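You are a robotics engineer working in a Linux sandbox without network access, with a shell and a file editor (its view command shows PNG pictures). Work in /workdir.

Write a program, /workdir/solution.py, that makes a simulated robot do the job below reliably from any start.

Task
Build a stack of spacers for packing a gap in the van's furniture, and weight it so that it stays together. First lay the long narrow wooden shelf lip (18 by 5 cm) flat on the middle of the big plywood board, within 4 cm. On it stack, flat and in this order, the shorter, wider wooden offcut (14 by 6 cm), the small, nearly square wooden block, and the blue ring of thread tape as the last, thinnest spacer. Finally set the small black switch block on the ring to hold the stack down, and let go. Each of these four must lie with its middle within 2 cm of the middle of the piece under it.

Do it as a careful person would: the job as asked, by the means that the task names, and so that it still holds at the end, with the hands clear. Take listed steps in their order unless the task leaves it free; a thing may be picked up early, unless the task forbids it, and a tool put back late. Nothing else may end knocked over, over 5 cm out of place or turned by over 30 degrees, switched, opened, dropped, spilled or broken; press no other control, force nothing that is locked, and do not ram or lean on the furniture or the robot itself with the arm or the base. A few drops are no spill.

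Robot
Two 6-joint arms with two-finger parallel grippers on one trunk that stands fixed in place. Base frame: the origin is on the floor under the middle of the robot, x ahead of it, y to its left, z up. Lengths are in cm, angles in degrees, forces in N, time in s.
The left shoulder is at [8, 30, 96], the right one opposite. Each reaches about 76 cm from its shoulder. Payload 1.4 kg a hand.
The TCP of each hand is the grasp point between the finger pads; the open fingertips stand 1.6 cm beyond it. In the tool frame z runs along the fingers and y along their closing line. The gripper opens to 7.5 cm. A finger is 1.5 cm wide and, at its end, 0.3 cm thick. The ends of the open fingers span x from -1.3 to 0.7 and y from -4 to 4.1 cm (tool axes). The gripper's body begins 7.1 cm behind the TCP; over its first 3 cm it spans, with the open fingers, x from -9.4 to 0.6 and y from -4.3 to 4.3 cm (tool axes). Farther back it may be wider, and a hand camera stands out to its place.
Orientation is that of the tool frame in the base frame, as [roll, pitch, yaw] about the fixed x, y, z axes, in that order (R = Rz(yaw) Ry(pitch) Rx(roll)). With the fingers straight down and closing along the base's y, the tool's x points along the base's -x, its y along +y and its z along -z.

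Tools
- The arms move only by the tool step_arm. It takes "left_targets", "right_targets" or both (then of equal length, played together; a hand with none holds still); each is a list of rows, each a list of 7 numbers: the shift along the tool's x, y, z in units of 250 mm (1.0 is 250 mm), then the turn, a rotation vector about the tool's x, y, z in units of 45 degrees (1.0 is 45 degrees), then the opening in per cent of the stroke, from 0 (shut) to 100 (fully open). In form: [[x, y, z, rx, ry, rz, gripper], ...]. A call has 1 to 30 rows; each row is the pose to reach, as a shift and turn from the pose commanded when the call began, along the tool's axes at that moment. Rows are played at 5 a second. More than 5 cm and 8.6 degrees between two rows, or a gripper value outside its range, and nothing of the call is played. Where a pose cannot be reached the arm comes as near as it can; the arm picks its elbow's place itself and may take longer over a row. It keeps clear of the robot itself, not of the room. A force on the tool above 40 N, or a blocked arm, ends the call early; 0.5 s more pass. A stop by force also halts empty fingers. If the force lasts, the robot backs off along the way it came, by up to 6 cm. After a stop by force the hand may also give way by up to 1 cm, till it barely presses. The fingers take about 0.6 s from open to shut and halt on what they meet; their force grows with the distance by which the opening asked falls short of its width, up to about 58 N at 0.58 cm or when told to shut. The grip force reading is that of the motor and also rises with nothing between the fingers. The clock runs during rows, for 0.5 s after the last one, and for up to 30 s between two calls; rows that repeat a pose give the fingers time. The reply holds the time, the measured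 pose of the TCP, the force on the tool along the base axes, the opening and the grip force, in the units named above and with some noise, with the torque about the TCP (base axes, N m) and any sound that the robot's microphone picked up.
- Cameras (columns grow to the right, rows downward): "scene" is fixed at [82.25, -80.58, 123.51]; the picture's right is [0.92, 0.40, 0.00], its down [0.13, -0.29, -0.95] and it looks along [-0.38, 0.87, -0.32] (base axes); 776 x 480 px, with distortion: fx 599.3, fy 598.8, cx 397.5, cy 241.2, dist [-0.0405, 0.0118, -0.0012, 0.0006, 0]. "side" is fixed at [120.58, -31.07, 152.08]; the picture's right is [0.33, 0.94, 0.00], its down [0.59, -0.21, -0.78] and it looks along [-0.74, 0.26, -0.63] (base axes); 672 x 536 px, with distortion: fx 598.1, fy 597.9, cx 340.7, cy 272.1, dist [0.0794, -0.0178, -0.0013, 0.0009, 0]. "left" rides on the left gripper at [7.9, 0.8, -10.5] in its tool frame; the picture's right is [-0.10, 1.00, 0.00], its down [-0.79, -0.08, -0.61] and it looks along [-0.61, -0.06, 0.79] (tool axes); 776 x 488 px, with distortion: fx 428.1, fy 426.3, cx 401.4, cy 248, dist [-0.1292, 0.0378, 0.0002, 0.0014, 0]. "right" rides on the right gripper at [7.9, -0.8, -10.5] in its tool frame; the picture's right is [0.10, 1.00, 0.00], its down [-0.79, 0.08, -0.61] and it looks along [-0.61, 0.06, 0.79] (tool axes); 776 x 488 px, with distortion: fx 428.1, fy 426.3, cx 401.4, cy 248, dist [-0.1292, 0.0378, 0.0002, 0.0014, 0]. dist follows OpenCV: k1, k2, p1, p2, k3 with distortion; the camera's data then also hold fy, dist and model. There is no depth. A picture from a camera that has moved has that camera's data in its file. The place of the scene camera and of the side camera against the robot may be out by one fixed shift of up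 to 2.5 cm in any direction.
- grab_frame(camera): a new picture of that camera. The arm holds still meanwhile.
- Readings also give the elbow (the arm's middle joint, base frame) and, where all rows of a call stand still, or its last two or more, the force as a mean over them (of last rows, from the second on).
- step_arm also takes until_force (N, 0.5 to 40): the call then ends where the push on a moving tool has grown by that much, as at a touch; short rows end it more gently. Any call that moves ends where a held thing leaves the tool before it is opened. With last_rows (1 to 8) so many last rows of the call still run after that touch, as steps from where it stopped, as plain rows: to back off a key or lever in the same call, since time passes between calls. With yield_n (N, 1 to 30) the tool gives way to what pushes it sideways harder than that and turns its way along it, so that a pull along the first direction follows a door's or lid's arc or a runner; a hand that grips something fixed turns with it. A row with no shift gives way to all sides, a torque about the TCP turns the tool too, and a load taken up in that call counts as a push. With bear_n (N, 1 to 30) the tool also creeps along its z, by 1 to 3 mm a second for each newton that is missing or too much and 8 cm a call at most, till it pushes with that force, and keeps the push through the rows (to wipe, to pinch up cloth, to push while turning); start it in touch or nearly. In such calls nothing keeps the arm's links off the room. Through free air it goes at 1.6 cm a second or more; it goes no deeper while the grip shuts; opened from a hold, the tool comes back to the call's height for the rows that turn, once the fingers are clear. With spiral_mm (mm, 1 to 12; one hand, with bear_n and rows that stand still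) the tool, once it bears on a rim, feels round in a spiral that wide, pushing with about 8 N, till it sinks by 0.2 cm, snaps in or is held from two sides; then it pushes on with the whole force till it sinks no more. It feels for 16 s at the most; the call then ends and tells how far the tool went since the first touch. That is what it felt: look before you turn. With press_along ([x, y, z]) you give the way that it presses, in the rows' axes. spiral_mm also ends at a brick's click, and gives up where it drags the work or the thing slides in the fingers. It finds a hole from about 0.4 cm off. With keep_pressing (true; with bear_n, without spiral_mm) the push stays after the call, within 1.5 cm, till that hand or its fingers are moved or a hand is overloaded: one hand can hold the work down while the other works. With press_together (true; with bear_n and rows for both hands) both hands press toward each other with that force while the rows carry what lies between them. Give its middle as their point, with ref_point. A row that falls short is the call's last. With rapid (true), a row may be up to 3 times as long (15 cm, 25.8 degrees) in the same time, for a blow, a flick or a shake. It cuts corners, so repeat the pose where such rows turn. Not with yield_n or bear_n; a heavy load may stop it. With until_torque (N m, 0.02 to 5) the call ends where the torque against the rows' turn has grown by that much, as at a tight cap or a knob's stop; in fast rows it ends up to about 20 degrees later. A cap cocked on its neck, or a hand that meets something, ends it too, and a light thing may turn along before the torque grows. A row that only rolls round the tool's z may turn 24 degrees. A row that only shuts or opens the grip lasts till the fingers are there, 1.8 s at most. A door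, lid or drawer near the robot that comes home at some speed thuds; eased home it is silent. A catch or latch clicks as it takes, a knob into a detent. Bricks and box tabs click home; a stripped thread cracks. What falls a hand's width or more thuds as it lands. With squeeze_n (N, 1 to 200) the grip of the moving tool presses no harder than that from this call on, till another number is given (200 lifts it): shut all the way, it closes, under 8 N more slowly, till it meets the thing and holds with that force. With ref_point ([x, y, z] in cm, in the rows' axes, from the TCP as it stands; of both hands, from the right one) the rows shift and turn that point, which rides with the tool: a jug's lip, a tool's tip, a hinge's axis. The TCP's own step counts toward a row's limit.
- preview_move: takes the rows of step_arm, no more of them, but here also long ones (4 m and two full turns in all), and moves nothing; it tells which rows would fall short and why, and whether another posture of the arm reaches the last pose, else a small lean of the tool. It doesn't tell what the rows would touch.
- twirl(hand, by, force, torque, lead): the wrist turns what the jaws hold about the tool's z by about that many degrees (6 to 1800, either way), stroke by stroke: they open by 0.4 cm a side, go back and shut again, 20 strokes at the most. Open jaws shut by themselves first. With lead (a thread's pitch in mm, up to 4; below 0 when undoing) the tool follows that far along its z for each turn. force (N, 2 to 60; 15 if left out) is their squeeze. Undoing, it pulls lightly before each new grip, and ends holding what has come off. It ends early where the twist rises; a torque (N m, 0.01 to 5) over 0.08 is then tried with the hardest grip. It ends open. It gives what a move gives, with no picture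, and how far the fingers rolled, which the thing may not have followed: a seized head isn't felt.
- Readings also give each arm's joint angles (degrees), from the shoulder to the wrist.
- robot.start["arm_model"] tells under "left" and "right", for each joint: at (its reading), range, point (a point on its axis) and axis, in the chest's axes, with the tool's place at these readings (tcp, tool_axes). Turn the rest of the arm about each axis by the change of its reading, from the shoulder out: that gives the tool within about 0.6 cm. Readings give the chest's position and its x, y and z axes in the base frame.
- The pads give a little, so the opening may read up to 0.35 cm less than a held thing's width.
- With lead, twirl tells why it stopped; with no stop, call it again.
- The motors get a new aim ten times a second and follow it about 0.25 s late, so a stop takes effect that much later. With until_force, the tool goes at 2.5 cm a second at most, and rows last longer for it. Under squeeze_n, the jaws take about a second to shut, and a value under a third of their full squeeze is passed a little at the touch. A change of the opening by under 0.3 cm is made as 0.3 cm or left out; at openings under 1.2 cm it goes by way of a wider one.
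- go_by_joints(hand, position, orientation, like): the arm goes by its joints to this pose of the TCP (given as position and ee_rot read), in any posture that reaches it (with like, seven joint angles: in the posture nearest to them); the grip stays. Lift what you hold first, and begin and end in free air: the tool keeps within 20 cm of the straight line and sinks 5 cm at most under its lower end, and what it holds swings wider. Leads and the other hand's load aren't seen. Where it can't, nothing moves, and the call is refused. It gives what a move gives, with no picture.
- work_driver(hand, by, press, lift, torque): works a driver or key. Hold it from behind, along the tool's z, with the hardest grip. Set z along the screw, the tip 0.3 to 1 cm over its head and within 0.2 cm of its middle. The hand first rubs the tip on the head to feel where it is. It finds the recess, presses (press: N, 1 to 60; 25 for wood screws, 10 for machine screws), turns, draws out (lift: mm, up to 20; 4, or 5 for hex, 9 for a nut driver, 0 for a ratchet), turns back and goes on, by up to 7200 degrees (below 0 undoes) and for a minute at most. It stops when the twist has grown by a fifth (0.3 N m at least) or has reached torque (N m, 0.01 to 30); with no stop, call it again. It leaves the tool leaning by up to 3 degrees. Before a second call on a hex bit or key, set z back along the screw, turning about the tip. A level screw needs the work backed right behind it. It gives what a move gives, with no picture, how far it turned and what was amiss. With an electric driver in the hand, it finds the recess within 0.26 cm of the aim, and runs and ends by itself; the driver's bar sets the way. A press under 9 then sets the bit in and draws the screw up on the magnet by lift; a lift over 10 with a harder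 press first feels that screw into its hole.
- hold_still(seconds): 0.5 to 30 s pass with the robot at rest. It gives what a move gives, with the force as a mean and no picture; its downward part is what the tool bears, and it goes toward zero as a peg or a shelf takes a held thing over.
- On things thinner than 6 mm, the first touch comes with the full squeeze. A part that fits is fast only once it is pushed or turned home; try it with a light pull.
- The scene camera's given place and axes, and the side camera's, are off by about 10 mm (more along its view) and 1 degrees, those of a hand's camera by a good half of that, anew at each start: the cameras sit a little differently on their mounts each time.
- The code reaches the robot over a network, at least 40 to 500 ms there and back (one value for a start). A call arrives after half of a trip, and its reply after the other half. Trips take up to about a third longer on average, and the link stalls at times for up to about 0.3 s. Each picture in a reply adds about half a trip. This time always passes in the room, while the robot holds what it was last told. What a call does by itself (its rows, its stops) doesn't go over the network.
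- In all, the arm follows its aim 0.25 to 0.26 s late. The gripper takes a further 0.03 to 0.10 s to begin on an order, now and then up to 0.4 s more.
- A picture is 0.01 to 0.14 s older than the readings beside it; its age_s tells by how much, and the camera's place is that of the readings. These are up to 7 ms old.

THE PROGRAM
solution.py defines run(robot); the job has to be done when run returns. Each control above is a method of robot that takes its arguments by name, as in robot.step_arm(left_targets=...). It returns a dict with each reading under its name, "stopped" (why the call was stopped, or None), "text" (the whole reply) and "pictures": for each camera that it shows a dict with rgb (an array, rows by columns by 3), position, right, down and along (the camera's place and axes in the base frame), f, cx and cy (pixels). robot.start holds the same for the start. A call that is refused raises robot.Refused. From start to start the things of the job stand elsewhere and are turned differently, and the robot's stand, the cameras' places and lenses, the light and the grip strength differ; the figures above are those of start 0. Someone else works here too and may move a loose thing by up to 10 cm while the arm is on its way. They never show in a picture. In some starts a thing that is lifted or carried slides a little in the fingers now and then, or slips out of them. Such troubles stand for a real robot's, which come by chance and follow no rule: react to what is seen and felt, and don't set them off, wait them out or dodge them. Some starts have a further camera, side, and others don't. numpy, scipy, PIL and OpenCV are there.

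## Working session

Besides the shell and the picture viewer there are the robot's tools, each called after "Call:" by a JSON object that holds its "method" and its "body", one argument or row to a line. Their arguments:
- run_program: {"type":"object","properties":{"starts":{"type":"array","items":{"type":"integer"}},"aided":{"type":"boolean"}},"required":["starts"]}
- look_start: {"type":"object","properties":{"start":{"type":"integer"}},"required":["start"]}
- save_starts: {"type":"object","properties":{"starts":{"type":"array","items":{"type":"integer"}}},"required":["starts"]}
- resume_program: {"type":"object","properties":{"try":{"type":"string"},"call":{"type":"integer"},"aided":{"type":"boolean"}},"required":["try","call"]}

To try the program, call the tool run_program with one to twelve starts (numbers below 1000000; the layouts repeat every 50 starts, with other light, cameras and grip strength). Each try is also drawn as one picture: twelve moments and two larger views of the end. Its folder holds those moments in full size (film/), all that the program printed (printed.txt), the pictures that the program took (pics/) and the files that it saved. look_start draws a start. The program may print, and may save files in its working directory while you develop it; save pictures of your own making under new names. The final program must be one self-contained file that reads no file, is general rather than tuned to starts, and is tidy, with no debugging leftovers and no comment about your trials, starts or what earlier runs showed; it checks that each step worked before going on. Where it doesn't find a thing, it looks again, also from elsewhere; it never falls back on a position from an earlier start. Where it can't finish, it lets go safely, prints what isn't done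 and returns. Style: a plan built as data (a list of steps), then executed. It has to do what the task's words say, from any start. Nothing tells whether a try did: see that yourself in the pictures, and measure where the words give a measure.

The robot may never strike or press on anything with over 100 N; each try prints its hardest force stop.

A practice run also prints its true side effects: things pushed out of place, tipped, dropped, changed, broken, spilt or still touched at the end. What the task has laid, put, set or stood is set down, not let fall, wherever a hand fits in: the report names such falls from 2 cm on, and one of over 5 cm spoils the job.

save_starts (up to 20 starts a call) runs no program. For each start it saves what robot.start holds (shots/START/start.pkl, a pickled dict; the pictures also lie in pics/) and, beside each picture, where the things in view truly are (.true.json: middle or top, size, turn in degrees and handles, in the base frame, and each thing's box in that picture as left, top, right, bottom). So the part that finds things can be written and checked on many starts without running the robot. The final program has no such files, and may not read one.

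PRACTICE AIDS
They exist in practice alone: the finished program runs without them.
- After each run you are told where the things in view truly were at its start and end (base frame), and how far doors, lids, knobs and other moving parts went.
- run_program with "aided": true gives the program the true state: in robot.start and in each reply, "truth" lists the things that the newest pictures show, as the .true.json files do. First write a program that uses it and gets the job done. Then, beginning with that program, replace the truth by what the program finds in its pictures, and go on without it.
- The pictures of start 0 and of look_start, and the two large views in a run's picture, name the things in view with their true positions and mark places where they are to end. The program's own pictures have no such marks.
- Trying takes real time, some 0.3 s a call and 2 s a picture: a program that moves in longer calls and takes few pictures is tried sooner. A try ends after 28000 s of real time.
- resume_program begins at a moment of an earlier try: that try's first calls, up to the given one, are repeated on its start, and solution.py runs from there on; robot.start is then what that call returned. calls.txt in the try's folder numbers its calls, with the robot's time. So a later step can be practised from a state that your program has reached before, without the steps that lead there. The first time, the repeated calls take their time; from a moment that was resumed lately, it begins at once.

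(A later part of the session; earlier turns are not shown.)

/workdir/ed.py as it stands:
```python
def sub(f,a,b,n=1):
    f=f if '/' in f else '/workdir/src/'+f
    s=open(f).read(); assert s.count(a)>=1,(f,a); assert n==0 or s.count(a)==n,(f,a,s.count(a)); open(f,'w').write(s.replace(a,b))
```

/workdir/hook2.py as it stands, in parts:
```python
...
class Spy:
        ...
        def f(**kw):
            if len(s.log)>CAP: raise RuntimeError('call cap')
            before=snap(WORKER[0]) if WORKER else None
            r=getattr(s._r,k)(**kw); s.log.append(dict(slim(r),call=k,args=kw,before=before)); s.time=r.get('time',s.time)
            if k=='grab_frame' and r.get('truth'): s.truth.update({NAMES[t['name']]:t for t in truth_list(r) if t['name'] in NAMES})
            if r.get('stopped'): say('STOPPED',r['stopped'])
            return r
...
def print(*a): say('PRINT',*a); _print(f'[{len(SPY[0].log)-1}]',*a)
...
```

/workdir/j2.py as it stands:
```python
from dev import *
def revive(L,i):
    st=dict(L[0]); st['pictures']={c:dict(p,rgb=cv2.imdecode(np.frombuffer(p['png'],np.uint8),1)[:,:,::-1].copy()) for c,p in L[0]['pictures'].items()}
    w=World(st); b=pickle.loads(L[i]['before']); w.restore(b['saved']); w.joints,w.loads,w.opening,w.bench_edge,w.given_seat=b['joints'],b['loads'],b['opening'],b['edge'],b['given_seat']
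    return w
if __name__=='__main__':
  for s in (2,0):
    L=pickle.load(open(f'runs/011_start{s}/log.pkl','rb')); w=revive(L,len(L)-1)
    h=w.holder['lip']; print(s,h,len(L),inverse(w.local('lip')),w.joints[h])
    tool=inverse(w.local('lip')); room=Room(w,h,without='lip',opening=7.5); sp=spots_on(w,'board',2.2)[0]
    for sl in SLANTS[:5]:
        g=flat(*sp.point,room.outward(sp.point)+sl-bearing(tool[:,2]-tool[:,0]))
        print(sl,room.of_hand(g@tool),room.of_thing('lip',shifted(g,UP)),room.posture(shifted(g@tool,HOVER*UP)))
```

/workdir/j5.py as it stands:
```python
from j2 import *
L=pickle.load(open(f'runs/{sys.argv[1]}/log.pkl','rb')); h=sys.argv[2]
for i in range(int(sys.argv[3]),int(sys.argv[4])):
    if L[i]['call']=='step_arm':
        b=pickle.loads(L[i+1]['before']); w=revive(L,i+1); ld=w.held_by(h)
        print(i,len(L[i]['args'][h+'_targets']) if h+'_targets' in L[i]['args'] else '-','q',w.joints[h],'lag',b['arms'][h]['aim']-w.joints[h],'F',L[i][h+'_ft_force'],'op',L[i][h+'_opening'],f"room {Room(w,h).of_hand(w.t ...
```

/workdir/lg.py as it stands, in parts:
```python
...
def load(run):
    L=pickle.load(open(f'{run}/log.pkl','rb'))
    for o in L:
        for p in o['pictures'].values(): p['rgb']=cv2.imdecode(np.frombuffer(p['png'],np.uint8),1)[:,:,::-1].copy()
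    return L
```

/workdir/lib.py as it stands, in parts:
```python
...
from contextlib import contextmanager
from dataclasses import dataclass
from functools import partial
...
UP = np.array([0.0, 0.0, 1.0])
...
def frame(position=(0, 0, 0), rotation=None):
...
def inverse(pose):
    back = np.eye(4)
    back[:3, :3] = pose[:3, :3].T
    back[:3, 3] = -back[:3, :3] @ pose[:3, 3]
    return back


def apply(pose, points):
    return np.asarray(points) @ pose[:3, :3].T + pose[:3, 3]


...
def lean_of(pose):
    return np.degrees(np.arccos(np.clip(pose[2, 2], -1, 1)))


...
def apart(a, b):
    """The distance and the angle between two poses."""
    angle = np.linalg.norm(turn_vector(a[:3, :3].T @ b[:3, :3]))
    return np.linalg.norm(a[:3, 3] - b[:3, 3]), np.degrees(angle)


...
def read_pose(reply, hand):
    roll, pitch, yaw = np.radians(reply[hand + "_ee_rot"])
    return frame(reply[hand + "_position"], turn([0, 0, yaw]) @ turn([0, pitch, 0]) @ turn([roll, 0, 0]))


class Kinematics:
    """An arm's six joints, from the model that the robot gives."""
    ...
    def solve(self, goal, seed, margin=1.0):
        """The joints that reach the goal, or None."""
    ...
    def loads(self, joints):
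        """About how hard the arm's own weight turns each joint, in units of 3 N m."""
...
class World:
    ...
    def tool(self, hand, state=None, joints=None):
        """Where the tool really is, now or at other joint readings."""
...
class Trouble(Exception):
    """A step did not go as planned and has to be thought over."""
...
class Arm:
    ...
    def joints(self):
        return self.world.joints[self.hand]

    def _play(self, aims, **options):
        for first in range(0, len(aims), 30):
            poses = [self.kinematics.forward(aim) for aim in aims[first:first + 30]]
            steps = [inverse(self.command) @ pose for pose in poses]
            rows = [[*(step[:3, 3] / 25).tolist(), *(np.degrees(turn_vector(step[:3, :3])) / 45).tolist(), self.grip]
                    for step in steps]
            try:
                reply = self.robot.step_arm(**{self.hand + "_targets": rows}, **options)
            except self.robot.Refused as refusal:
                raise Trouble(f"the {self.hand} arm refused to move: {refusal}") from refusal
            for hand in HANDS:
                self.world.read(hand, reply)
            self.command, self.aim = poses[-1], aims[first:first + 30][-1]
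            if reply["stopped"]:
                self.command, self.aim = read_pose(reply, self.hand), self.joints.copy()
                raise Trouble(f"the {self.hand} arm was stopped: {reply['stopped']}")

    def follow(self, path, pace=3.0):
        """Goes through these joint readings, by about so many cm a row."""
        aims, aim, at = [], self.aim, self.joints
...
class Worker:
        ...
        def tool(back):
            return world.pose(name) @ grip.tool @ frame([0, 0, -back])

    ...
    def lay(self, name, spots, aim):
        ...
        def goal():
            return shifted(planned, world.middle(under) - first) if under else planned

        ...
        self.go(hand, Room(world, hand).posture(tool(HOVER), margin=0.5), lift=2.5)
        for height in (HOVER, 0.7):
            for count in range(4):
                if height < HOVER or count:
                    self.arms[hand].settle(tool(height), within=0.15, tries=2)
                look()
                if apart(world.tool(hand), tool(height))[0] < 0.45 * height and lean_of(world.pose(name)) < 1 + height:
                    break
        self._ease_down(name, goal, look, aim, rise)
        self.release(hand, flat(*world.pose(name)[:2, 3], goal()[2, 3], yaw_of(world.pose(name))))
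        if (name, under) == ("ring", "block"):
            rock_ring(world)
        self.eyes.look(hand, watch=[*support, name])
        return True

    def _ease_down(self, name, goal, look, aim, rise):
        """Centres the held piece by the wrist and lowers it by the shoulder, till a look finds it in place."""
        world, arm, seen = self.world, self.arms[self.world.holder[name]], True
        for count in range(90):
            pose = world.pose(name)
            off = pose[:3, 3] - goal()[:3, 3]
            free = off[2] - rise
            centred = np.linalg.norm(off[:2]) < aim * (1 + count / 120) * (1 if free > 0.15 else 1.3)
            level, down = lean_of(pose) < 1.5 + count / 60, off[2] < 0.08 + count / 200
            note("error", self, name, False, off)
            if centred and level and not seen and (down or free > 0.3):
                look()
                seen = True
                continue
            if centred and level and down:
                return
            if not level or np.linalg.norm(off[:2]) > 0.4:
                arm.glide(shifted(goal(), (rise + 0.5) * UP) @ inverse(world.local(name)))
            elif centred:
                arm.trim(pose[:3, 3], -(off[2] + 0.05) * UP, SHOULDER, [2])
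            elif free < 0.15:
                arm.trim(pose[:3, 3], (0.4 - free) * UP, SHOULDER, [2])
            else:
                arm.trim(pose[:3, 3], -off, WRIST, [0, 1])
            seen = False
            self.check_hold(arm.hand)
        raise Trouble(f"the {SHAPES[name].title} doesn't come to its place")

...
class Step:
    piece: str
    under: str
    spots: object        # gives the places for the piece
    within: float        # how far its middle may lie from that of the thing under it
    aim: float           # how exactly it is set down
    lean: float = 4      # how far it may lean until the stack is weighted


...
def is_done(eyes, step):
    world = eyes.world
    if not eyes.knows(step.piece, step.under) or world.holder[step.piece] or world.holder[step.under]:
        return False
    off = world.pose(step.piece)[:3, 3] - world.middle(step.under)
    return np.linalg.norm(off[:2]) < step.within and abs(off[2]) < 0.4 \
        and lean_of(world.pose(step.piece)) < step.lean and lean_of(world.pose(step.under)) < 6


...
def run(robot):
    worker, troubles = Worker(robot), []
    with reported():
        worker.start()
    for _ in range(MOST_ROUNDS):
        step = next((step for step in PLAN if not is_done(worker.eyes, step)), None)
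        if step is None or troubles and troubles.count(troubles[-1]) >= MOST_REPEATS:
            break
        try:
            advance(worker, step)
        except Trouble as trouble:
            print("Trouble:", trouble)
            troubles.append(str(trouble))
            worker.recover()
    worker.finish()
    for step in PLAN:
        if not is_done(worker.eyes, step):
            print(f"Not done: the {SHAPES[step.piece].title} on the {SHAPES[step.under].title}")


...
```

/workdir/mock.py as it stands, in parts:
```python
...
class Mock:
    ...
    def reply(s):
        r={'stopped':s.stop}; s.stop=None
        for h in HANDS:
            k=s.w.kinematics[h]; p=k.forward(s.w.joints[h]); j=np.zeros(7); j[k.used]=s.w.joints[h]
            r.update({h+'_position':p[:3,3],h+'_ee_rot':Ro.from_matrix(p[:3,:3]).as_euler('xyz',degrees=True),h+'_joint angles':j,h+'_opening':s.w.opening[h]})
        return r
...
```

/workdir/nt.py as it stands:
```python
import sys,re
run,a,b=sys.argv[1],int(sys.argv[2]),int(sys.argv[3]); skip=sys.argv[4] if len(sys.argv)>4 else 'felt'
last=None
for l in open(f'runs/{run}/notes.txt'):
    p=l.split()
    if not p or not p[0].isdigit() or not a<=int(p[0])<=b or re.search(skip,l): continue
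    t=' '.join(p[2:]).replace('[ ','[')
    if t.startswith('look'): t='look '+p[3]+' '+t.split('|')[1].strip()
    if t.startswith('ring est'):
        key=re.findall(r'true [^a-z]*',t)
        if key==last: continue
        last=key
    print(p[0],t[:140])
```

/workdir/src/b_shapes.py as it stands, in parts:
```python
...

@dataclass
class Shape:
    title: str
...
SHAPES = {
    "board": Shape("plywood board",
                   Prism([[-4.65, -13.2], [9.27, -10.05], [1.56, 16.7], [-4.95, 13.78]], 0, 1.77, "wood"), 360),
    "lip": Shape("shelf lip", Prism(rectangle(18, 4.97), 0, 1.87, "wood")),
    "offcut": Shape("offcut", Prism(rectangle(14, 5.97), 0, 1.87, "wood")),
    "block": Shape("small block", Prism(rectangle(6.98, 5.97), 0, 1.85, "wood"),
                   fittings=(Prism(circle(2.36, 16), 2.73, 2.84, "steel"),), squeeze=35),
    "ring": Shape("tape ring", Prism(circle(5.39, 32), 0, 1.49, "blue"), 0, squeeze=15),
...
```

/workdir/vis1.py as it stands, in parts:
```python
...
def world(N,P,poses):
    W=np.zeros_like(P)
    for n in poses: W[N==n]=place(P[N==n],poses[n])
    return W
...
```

```bash
cd /workdir; cat > j9.py <<'E'
from j2 import *
import glob
for d in sorted(sum((glob.glob(f'runs/{a}*') for a in sys.argv[1:]),[])):
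    L=pickle.load(open(d+'/log.pkl','rb'))
    for i in range(1,len(L)-1):
        for l in L[i].get('text','').split('\n'):
            if 'reach' in l or 'short' in l or 'commanded' in l:
                h='left' if 'left_targets' in L[i]['args'] else 'right'
                print(d[5:],i,l[:230],L[i][h+'_joint angles'],pickle.loads(L[i+1]['before'])['arms'][h]['aim'])
print(Kinematics(L[0],'left').range.T)
L=pickle.load(open('runs/020_start6/log.pkl','rb')); print([k for k in L[318]])
E
OMP_NUM_THREADS=1 python3 j9.py 020_ 012_ 011_ | cut -c1-330; OMP_NUM_THREADS=1 python3 j5.py 020_start6 left 308 323
```

```text
020_start4 118 stopped in row 2 (right hand): the held thing left the tool; the commanded pose is now the measured one [11.2, 31.4, 0.0, 77.2, 58.3, 45.0, -74.9] [ 11.16  31.38  77.37  58.17  44.99 -74.78]
020_start4 145 stopped in row 6 (right hand): the held thing left the tool; the commanded pose is now the measured one [7.4, 31.5, 0.0, 71.6, 67.9, 44.7, -80.1] [  7.42  31.45  71.66  67.85  44.64 -80.1 ]
020_start6 318 left hand out of reach, approached as far as the arm can: row 1 (row 1: the arm can't take that pose from this posture; short by 0.0 cm and 4.0 degrees) [16.8, 17.9, 0.0, 110.5, -4.2, 90.6, 0.0] [ 16.64  19.71 110.86  -2.29  90.43   0.27]
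[[-148.  -88.    2.  -88.    2. -118.]
 [ 173.  118.  175.   88.  178.  118.]]
['stopped', 'text', 'time', 'left_position', 'left_ee_rot', 'left_ft_force', 'left_mean force', 'left_wrist_torque', 'left_opening', 'left_grip_force', 'left_joint angles', 'left_elbow', 'left hand out of reach, approached as far as the arm can', 'right_position', 'right_ee_rot', 'right_ft_force', 'right_mean force', 'right_wris
308 5 q [ 16.89  17.12 111.51  -3.84  90.66  -0.23] lag [-0.07  1.54  0.33  1.39 -0.19  0.03] F [-3.6, 1.0, 3.4] op 5.42 room 0.96 [53.91 16.03 92.33]
310 5 q [ 16.91  17.5  111.41  -4.51  90.67  -0.22] lag [-0.09  1.76  0.43  2.06 -0.2   0.02] F [-3.9, 0.9, 3.1] op 5.42 room 1.04 [54.1  15.91 92.41]
312 2 q [ 16.77  16.99 111.01  -2.9   90.65   0.04] lag [-0.13 -0.85 -0.15  0.61 -0.22  0.23] F [1.0, -1.0, -2.1] op 5.42 room 1.27 [53.87 16.04 92.66]
314 5 q [ 16.78  17.5  110.78  -3.27  90.65   0.11] lag [-0.14  1.72  0.09  0.98 -0.22  0.16] F [-3.1, 0.6, 3.0] op 5.42 room 0.98 [54.03 15.92 92.37]
316 5 q [ 16.84  17.94 110.61  -3.95  90.63   0.02] lag [-0.2   1.77  0.25  1.66 -0.2   0.25] F [-3.6, 1.2, 3.4] op 5.42 room 1.04 [54.3  15.8  92.42]
318 3 q [ 16.85  17.92 110.43  -4.16  90.64   0.03] lag [-0.21  1.79  0.43  1.87 -0.21  0.24] F [-0.8, 0.2, 0.8] op 6.04 room 0.25 [54.46 15.78 92.67]
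319 3 q [ 16.87  17.91 110.5   -4.21  90.65   0.04] lag [-0.23  1.8   0.36  1.92 -0.23  0.23] F [-1.0, 0.6, -0.2] op 7.49 room 0.96 [54.44 15.77 92.64]
320 9 q [ 16.85   6.23 121.34  -6.97  90.64   0.03] lag [-0.21  1.28 -4.88  7.31 -0.21  0.24] F [6.7, -2.3, -0.2] op 7.49 room 1.00 [50.58 16.94 95.16]
322 2 q [ 16.84  -2.43 132.2  -12.7   90.6   -1.07] lag [-0.21  0.84 -4.87  7.31 -0.26  0.24] F [4.0, -1.6, 0.7] op 7.49 room 4.16 [47.31 17.98 95.48]
```

```bash
cd /workdir; cat > j10.py <<'E'
from j2 import *
L=pickle.load(open('runs/020_start6/log.pkl','rb')); k=Kinematics(L[0],'left')
A=lambda i:pickle.loads(L[i+1]['before'])
c=A(318)['arms']['left']['command']; m=read_pose(L[318],'left')
for tag,new in (('measured',m),('turn only',frame(c[:3,3],m[:3,:3]))):
    D=new@inverse(c); print(tag)
    for i in (320,322,323,325,327,344,368):
        if L[i]['call']!='step_arm': continue
        b=A(i); q=k.solve(D@b['arms']['left']['command'],b['joints']['left']); print(i,q-b['joints']['left'],b['arms']['left']['way'])
E
OMP_NUM_THREADS=1 python3 j10.py; python3 nt.py 020_start6 0 100 | head -70
```

```text
measured
320 [ 0.04 -0.65 -4.7   4.98  0.02  0.01] [-1. -1.  1.  1. -1.  1.]
322 [ 0.05 -0.89 -4.48  4.56 -0.04 -0.01] [-1.  1. -1.  1. -1.  1.]
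323 [ 0.12  0.13 -4.95  4.97  0.02  0.38] [-1.  1. -1.  1. -1.  1.]
325 [ 0.09 -0.34 -5.55  6.    0.08  0.33] [-1. -1. -1.  1.  1.  1.]
344 [ 0.1  -0.35 -4.93  5.36 -0.06  0.22] [-1. -1. -1.  1. -1.  1.]
368 [ 0.12 -1.76 -4.22  5.71 -0.15  0.07] [ 1. -1. -1.  1. -1. -1.]
turn only
320 [-0.13 -0.64  1.   -0.73 -0.13 -0.08] [-1. -1.  1.  1. -1.  1.]
322 [-0.14 -0.64  1.1  -1.25 -0.21 -0.09] [-1.  1. -1.  1. -1.  1.]
323 [-0.07  0.55  0.51 -0.92 -0.14  0.29] [-1.  1. -1.  1. -1.  1.]
325 [-0.08  0.52 -0.44  0.04 -0.07  0.25] [-1. -1. -1.  1.  1.  1.]
344 [-0.05  0.56  0.03 -0.5  -0.2   0.15] [-1. -1. -1.  1. -1.  1.]
368 [-0.07 -0.71  0.85 -0.4  -0.32 -0.01] [ 1. -1. -1.  1. -1. -1.]
3 look l 
6 look r 
9 look l 
14 look r 
19 look l 
24 look r 
29 look l 
34 look r 
39 look l 
44 look r 
49 look l 
52 look l lip=61/62
65 look l 
71 look r 
77 look l 
82 look r 
87 look l 
92 look r 
97 look l 
97 GRIP lip left at [63.48 41.23 90. ] yaw 58 hd 58 tilt 39 short 7.0 edge 47.1
100 look l lip=29/30
```

```bash
cd /workdir; python3 nt.py 020_start6 250 320 'xxx' | cut -c1-120 | awk 'NR%2==1' | head -70
```

```text
250 look l swi=16/17
250 seen switch [-0.16 0.03 0.68] lean 0.5 true [53.8 15.9] 90.3 tilt 6
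251 felt switch [0.05 -0.08 0.4 ] lean 0.6
252 seen switch [0.08 -0.05 0.43] lean 0.6 true [54.1 15.9] 90.0 tilt 6
253 felt switch [0.28 -0.07 0.4 ] lean 0.3
254 seen switch [0.28 -0.09 0.43] lean 0.3 true [54.2 15.8] 90.0 tilt 6
255 felt switch [0.41 -0.15 0.41] lean 0.3
256 seen switch [0.44 -0.14 0.43] lean 0.3 true [54.4 15.8] 90.0 tilt 6
257 felt switch [0.15 -0.04 0.55] lean 0.5
258 seen switch [0.14 -0.06 0.45] lean 0.4 true [54.1 15.9] 90.0 tilt 5
259 felt switch [0.11 -0.14 0.31] lean 0.3
260 seen switch [0.12 -0.13 0.41] lean 0.4 true [54.1 15.9] 90.0 tilt 5
261 felt switch [0.3 -0.07 0.38] lean 0.7
262 seen switch [0.29 -0.1 0.41] lean 0.7 true [54.2 15.8] 90.0 tilt 5
263 felt switch [0.5 -0.17 0.36] lean 1.2
264 seen switch [0.5 -0.17 0.38] lean 1.2 true [54.4 15.8] 90.0 tilt 4
265 felt switch [0.33 -0.1 0.56] lean 0.6
266 seen switch [0.33 -0.08 0.44] lean 0.5 true [54.2 15.9] 90.0 tilt 5
267 felt switch [0.51 -0.06 0.28] lean 0.5
269 look l swi=17/17
269 felt switch [0. 0.04 0.48] lean 0.2
271 felt switch [0.34 -0.09 0.27] lean 0.6
273 felt switch [0.47 -0.07 0.24] lean 0.8
275 look l swi=17/17
275 felt switch [0.22 -0.03 0.43] lean 0.1
277 felt switch [0.04 -0.01 0.44] lean 0.1
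278 seen switch [0.04 0.01 0.43] lean 0.1 true [54. 15.9] 90.0 tilt 6
279 felt switch [0.23 -0.02 0.23] lean 0.3
281 look l swi=17/17
281 felt switch [0.38 -0.07 0.39] lean 0.7
283 look l swi=17/17
283 felt switch [0.54 -0.13 0.38] lean 1.1
285 look l swi=17/17
285 felt switch [-0.1 0.07 0.48] lean 0.4
287 felt switch [0.28 0.01 0.27] lean 0.7
289 look l swi=17/17
289 felt switch [0.41 -0.04 0.38] lean 1.1
291 look l swi=17/17
291 felt switch [-0.01 0.03 0.45] lean 0.2
293 look l swi=17/17
293 felt switch [0.35 -0.13 0.41] lean 0.5
295 look l swi=17/17
295 felt switch [0.59 -0.19 0.4 ] lean 0.9
297 look l swi=17/17
297 felt switch [0.11 -0.12 0.45] lean 0.3
299 look l swi=17/17
299 felt switch [0.34 -0.18 0.41] lean 0.9
301 look l swi=17/17
301 felt switch [0.47 -0.21 0.4 ] lean 1.1
303 look l swi=16/17
303 felt switch [0.12 -0.05 0.64] lean 0.3
305 look l swi=16/17
305 felt switch [0.51 -0.12 0.4 ] lean 0.6
307 look l swi=17/17
307 felt switch [-0.18 -0.02 0.45] lean 0.1
309 look l swi=17/17
309 felt switch [0.16 -0.03 0.4 ] lean 0.6
311 look l swi=17/17
311 felt switch [0.42 -0.16 0.39] lean 1.0
313 look l swi=17/17
313 felt switch [0.12 -0.02 0.45] lean 0.3
315 look l swi=16/17
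315 felt switch [0.35 -0.11 0.42] lean 0.4
317 look l swi=17/17
317 felt switch [0.63 -0.19 0.41] lean 0.8
```

```bash
cd /workdir; python3 nt.py 020_start4 105 150 'xxx' | cut -c1-150; OMP_NUM_THREADS=1 python3 j5.py 020_start4 right 114 120;  OMP_NUM_THREADS=1 python3 j5.py 020_start4 right 141 147
```

```text
105 look r off=35/39 N35/39 lip=29/33 N29/33
105 GRIP block right at [48.08 -12.26 90. ] yaw 90 hd 90 tilt 46 short 0.5 edge 41.7
109 look r blo=34/38 N35/38
112 look r blo=42/46 N42/46
114 look r blo=42/48 N42/48
116 gripped block 5.93 of 5.97
118 STOPPED stopped in row 2 (right hand): the held thing left the tool; the commanded pose is now the measured one
118 PRINT Trouble: the right arm was stopped: stopped in row 2 (right hand): the held thing left the tool; the commanded pose is now the measure
119 PRINT Trouble: the small block has slipped out of the fingers
126 look l 
132 look r 
132 GRIP block right at [48.24 -12.22 90. ] yaw 90 hd 90 tilt 46 short 0.5 edge 42.0
135 look r blo=33/38 N34/38
138 look r blo=42/46 N42/46
141 look r blo=39/46 N40/46
143 gripped block 5.97 of 5.97
145 STOPPED stopped in row 6 (right hand): the held thing left the tool; the commanded pose is now the measured one
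145 PRINT Trouble: the right arm was stopped: stopped in row 6 (right hand): the held thing left the tool; the commanded pose is now the measure
146 PRINT Trouble: the small block has slipped out of the fingers
115 3 q [ 12.07  32.4   81.57  53.1   45.54 -73.51] lag [ 0.06  0.39  0.12 -0.15  0.11  0.07] F [-2.6, -0.5, 0.3] op 5.97 room -0.02 [ 48.05 -12.71  91.52]
116 3 q [ 12.08  32.4   81.57  53.09  45.55 -73.49] lag [ 0.05  0.39  0.12 -0.14  0.11  0.05] F [-3.0, -0.4, -0.1] op 5.93 room 0.04 [ 48.05 -12.7   91.52]
117 3 q [ 11.76  31.72  78.64  56.52  45.35 -74.07] lag [-0.23 -0.81 -0.56  0.21 -0.3  -0.18] F [-4.0, 0.7, -3.8] op 5.89 room 1.80 [ 48.21 -12.86  93.29]
118 9 q [ 11.16  31.38  77.37  58.17  44.99 -74.78] lag [0. 0. 0. 0. 0. 0.] F [-7.3, -0.1, 0.5] op 2.18 room 2.64 [ 48.34 -13.21  94.13]
119 3 q [ 11.17  31.37  77.33  58.2   45.   -74.76] lag [-0.01  0.    0.04 -0.03 -0.   -0.02] F [-2.7, 0.5, -0.7] op 2.18 room 2.66 [ 48.34 -13.2   94.15]
142 3 q [ 11.9   32.44  80.66  53.66  45.39 -73.61] lag [ 0.19  0.71 -0.46 -0.08  0.27  0.25] F [-4.7, -1.1, -0.7] op 5.97 room -0.01 [ 48.28 -12.75  91.86]
143 3 q [ 11.9   32.44  80.66  53.66  45.39 -73.61] lag [ 0.19  0.71 -0.46 -0.08  0.27  0.25] F [-4.2, -1.4, 0.7] op 5.97 room 0.38 [ 48.28 -12.75  91.86]
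144 3 q [ 11.35  31.87  78.68  56.89  45.46 -74.12] lag [ 0.03 -0.67 -1.15  0.25 -0.65 -0.32] F [0.9, 0.9, -1.9] op 5.97 room 1.58 [ 48.17 -13.22  93.07]
145 7 q [  7.42  31.45  71.66  67.85  44.64 -80.1 ] lag [0. 0. 0. 0. 0. 0.] F [-7.3, 0.8, -2.0] op 0.0 room 4.95 [ 48.33 -16.04  96.42]
146 3 q [  7.45  31.45  71.64  67.84  44.64 -80.06] lag [-0.03  0.    0.02  0.01 -0.   -0.04] F [-1.5, 0.8, -0.8] op 0.0 room 4.96 [ 48.33 -16.02  96.43]
```

```bash
cd /workdir; python3 - <<'E'
import cv2,numpy as np,glob
fs=sorted(glob.glob('runs/020_start4/looks/*.jpg')); 
pick=[f for f in fs if int(f[-7:-4]) in (114,141) or 160<int(f[-7:-4])<176]
print(pick)
ims=[cv2.imread(f) for f in pick][:6]
while len(ims)%2: ims.append(np.zeros_like(ims[0]))
cv2.imwrite('v/a.png',cv2.resize(np.vstack([np.hstack(ims[i:i+2]) for i in range(0,len(ims),2)]),None,fx=.75,fy=.75))
E
cat runs/020_start4/printed.txt | head; ls runs/020_start4
```

```text
['runs/020_start4/looks/114.jpg', 'runs/020_start4/looks/141.jpg', 'runs/020_start4/looks/162.jpg', 'runs/020_start4/looks/165.jpg', 'runs/020_start4/looks/168.jpg', 'runs/020_start4/looks/173.jpg']
[118] Trouble: the right arm was stopped: stopped in row 2 (right hand): the held thing left the tool; the commanded pose is now the measured one
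[119] Trouble: the small block has slipped out of the fingers
[145] Trouble: the right arm was stopped: stopped in row 6 (right hand): the held thing left the tool; the commanded pose is now the measured one
[146] Trouble: the small block has slipped out of the fingers
[279] Trouble: the left arm can't reach there
calls.txt
film
film.png
log.pkl
looks
notes.txt
pics
printed.txt
solution.py
```

View /workdir/v/a.png

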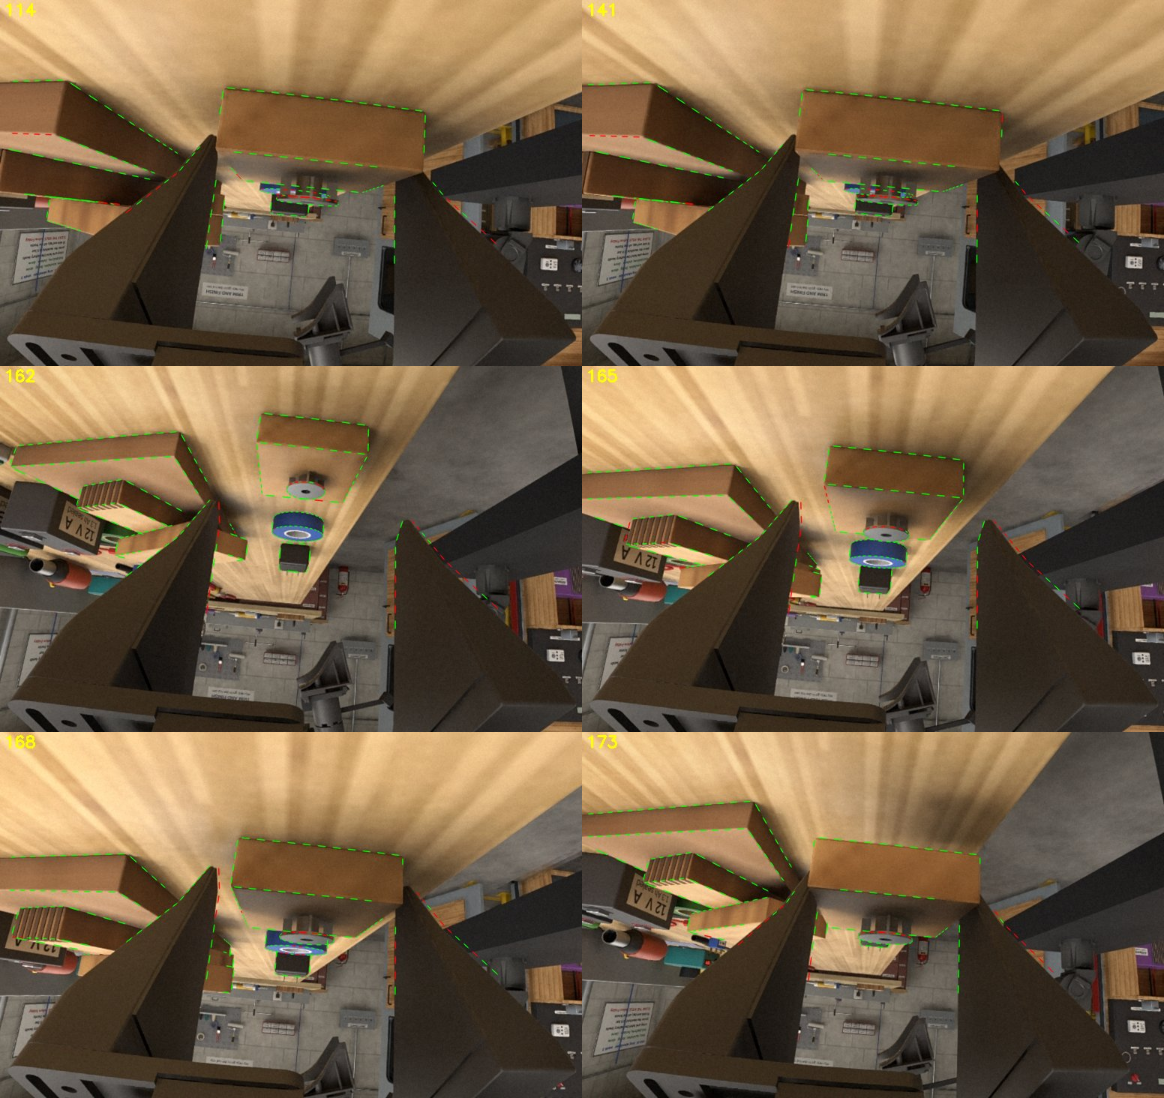

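```bash
cd /workdir; cat > ez.py <<'E'
import sys,re,glob
for d in sorted(sum((glob.glob(f'runs/{a}*') for a in sys.argv[1:]),[])):
    out=[];n=0;last=''
    for l in open(d+'/notes.txt'):
        if ' felt ' in l: n+=1; last=l
        elif ' GRIP ' in l: n=0
        elif 'RELEASE' in l:
            v=re.search(r'\[(.*)\]',last)[1].split()
            out.append(f"{l.split()[3][:3]}{n}({float(v[0]):.1f},{float(v[1]):.1f},{float(v[2]):.2f})"); n=0
    print(d[5:],' '.join(out))
E
python3 ez.py 020_; python3 nt.py 020_start7 200 239 xxx | cut -c1-130
```

```text
020_start1 lip3(0.0,-0.1,0.05) off3(0.1,-0.0,0.07) blo7(0.3,0.1,0.11) rin5(-0.1,-0.0,-0.05) swi65(0.3,-0.2,0.38) swi4(0.1,-0.1,0.08)
020_start3 lip3(-0.1,-0.1,0.01) off4(-0.1,0.0,0.09) blo11(0.1,0.2,0.12) rin6(0.0,0.2,0.03) swi3(0.1,-0.1,0.03) swi8(0.1,0.1,0.11)
020_start4 lip23(0.3,-0.0,0.16) off6(0.2,0.0,0.08) blo26(0.2,0.0,0.17) rin5(-0.0,0.0,-0.06) swi45(0.0,-0.1,0.08) swi14(0.1,0.0,0.13)
020_start5 lip6(0.0,-0.2,0.09) off3(0.2,-0.0,0.07) blo8(0.3,-0.1,0.08) rin5(0.1,-0.1,0.08) swi13(0.2,-0.0,0.12) swi9(0.2,0.2,0.07) swi17(0.2,0.2,0.05) rin6(-0.1,-0.0,0.04) swi32(0.1,0.0,0.22)
020_start6 lip5(0.3,-0.1,0.07) off3(-0.2,0.1,0.06) blo8(0.2,0.0,0.06) rin7(0.2,-0.1,-0.02) swi68(0.6,-0.2,0.41)
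020_start7 lip11(-0.0,0.0,0.13) off3(0.0,0.0,0.08) blo3(0.1,0.1,0.03) rin4(0.2,-0.0,-0.00) swi29(0.2,0.1,0.19)
020_start8 lip3(0.2,-0.2,0.02) off7(0.1,-0.2,0.10) blo18(0.1,0.1,0.16) rin8(0.2,0.1,0.01) swi11(0.0,0.0,0.10)
020_start9 lip3(0.1,-0.2,0.00) off3(-0.2,-0.0,0.08) blo6(0.0,0.1,0.09) rin4(0.1,0.0,0.05) swi3(0.2,-0.0,-0.03)
202 look r swi=16/18 rin=20/27 N20/27 T20/27 blo=8/10 N9/10
202 ring est [0.39 0.93] 17 true [0.4 0.9] 17 switch est [-0.22 -0.58] true [-0.1 -0.5] 0
202 seen switch [-0.04 -0.07 2.88] lean 0.1 true [63.1 -1.7] 102.7 tilt 0
205 look r swi=16/18 rin=19/19 blo=20/28 N25/29
205 seen switch [-0.01 -0.11 1.12] lean 0.2 true [63.1 -1.7] 101.0 tilt 0
205 felt switch [-0.01 -0.11 1.12] lean 0.2
206 felt switch [0.1 -0.09 0.2 ] lean 0.9
207 felt switch [0.13 -0.09 0.2 ] lean 0.9
208 felt switch [0.2 -0.09 0.07] lean 1.2
209 look r swi=15/18 S17/18 rin=18/18 blo=23/27 N25/27
209 ring est [0.33 0.73] 2 true [0.3 0.8] 1 switch est [-0.09 -0.63] true [0.1 -0.4] 1
209 seen switch [0.1 -0.12 0.15] lean 0.5 true [63.3 -1.6] 99.9 tilt 1
209 felt switch [0.1 -0.12 0.15] lean 0.5
210 felt switch [0.17 -0.12 0.11] lean 0.7
211 felt switch [0.17 -0.12 0.11] lean 0.7
212 look r swi=15/17 S16/18 rin=19/19 blo=22/27 N26/28
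212 ring est [0.28 0.74] 2 true [0.4 0.8] 1 switch est [-0.11 -0.62] true [0.2 -0.4] 1
212 seen switch [0.12 -0.09 0.19] lean 2.5 true [63.4 -1.6] 99.9 tilt 1
212 felt switch [0.12 -0.09 0.19] lean 2.5
213 felt switch [0.08 -0.08 0.83] lean 0.4
214 felt switch [0.48 0.08 0.21] lean 0.5
215 felt switch [-0.1 0.15 0.95] lean 0.3
216 felt switch [0.44 0.36 0.22] lean 0.2
217 felt switch [0.11 -0.1 1.18] lean 0.2
218 look r swi=16/17 rin=19/19 blo=24/28 N24/28
218 ring est [0.35 0.99] 17 true [0.5 1.1] 17 switch est [-0.16 -0.55] true [0.2 -0.3] 4
218 seen switch [0.02 -0.05 1.1 ] lean 0.1 true [63.4 -1.5] 100.8 tilt 4
218 felt switch [0.02 -0.05 1.1 ] lean 0.1
219 felt switch [0.49 0.15 0.12] lean 0.1
220 felt switch [-0.08 -0.1 1.69] lean 0.0
221 look r swi=18/18 rin=24/27 N26/27 T26/27 blo=17/21 N17/21
221 ring est [0.29 1. ] 17 true [0.5 1.2] 17 switch est [-0.28 -0.59] true [0. -0.4] 4
221 seen switch [-0.1 -0.08 1.67] lean 0.0 true [63.2 -1.6] 101.3 tilt 4
221 felt switch [-0.1 -0.08 1.67] lean 0.0
222 felt switch [0.93 0.32 0.08] lean 0.6
223 felt switch [0.05 0.17 1.26] lean 0.2
224 look r swi=17/18 rin=18/19 blo=23/28 N22/29
224 ring est [0.31 1.06] 17 true [0.5 1.2] 17 switch est [-0.05 -0.44] true [0.3 -0.3] 3
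224 seen switch [0.13 0.06 1.2 ] lean 0.2 true [63.5 -1.5] 100.9 tilt 3
224 felt switch [0.13 0.06 1.2 ] lean 0.2
225 felt switch [0.88 0.39 0.09] lean 0.4
226 felt switch [0.09 -0.03 1.16] lean 0.2
227 look r swi=17/18 rin=18/19 blo=24/28 N25/28
227 ring est [0.33 1.08] 17 true [0.5 1.2] 16 switch est [-0.11 -0.53] true [0.2 -0.4] 3
227 seen switch [0.07 -0.03 1.14] lean 0.2 true [63.4 -1.6] 100.8 tilt 3
227 felt switch [0.07 -0.03 1.14] lean 0.2
228 felt switch [0.29 0.09 0.15] lean 0.8
229 look r swi=16/18 S10/18 rin=16/19 N19/19 T19/19 blo=27/31 N28/31
229 ring est [0.42 1.11] 4 true [0.5 1.1] 4 switch est [0.16 -0.39] true [0.4 -0.3] 4
229 seen switch [0.32 0.1 0.2 ] lean 0.9 true [63.6 -1.5] 99.9 tilt 4
229 felt switch [0.32 0.1 0.2 ] lean 0.9
230 felt switch [0.55 0.19 0.17] lean 0.3
231 felt switch [0.06 -0.03 0.95] lean 0.0
232 felt switch [0.16 0.16 0.19] lean 0.6
233 look r swi=18/18 rin=18/18 blo=27/30 N28/31
233 ring est [0.45 1.13] 4 true [0.5 1.1] 4 switch est [0.03 -0.36] true [0.3 -0.2] 3
233 seen switch [0.2 0.14 0.19] lean 0.7 true [63.5 -1.4] 99.9 tilt 3
233 felt switch [0.2 0.14 0.19] lean 0.7
233 RELEASE switch right
237 look r swi=17/22 N17/22 T18/22 rin=4/11 N9/13 T13/13 blo=12/12
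237 ring est [0.45 1.12] 1 true [0.5 1.1] 0 switch est [0.18 -0.23] true [0.2 -0.3] 1
239 END board [65.6 -1.89 89.98] lean 0.0
239 END offcut [63.51 -1.46 93.66] lean 0.1
239 END ring [63.57 -0.14 98.38] lean 0.5
239 END switch [63.32 -1.49 99.91] lean 0.0
239 END block [63.14 -1.26 95.57] lean 0.0
239 END lip [64.01 -1.54 91.79] lean 0.1
```

```bash
cd /workdir; cp -r src src_020; python3 - <<'E'
from ed import sub
sub('f_arm.py','''                raise Trouble(f"the {self.hand} arm was stopped: {reply['stopped']}")
''','''                raise Trouble(f"the {self.hand} arm was stopped: {reply['stopped']}")
            if "out of reach" in reply["text"]:      # the robot then goes on from the turn that it has got to
                self.command, self.aim = frame(poses[-1][:3, 3], read_pose(reply, self.hand)[:3, :3]), self.joints.copy()
''')
sub('b_shapes.py','''"steel"),), squeeze=35),''','''"steel"),)),''')
sub('i_work.py','''                    break
        self._ease_down''','''                    break
            if apart(world.tool(hand), tool(height))[0] > 1:
                raise Trouble(f"the {SHAPES[name].title} doesn't come over its place")
        self._ease_down''')
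sub('i_work.py','''        for count in range(90):
            pose = world.pose(name)
            off = pose[:3, 3] - goal()[:3, 3]
            free = off[2] - rise
            centred = np.linalg.norm(off[:2]) < aim * (1 + count / 120) * (1 if free > 0.15 else 1.3)
            level, down = lean_of(pose) < 1.5 + count / 60, off[2] < 0.08 + count / 200
''','''        for patience in np.linspace(0, 1, 50):      # the longer it takes, the less is asked
            pose = world.pose(name)
            off = pose[:3, 3] - goal()[:3, 3]
            gap = off[2] - 0.6 * (pose[2, 3] - apply(pose, SHAPES[name].rim)[:, 2].min())
            free = gap - rise
            centred = np.linalg.norm(off[:2]) < aim * (1 + patience) * (1 if free > 0.15 else 1.4)
            level, down = lean_of(pose) < 2 + 3 * patience, gap < 0.08 + 0.5 * patience
''')
sub('i_work.py','''            if not level or np.linalg.norm(off[:2]) > 0.4:''','''            if not level or not centred and np.linalg.norm(off[:2]) > 0.4:''')
sub('i_work.py','-(off[2] + 0.05) * UP','-(gap + 0.05) * UP')
sub('i_work.py','''        if not is_done(worker.eyes, step):
            print(''','''        if not is_done(worker.eyes, replace(step, lean=FLAT)):
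            print(''')
sub('i_work.py','lean_of(world.pose(step.under)) < 6','lean_of(world.pose(step.under)) < FLAT')
sub('i_work.py','lean: float = 4  ','lean: float = FLAT')
sub('i_work.py','''@dataclass
class Step:''','''FLAT = 6


@dataclass
class Step:''')
sub('i_work.py',"lean: float = FLAT    #","lean: float = FLAT   #")
sub('a_geometry.py','import dataclass','import dataclass, replace')
E
./mk.sh; grep -n "lean: float" -B8 -A2 lib.py
```

```text
1638-
1639-@dataclass
1640-class Step:
1641-    piece: str
1642-    under: str
1643-    spots: object        # gives the places for the piece
1644-    within: float        # how far its middle may lie from that of the thing under it
1645-    aim: float           # how exactly it is set down
1646:    lean: float = FLAT   # how far it may lean until the stack is weighted
1647-
1648-
```

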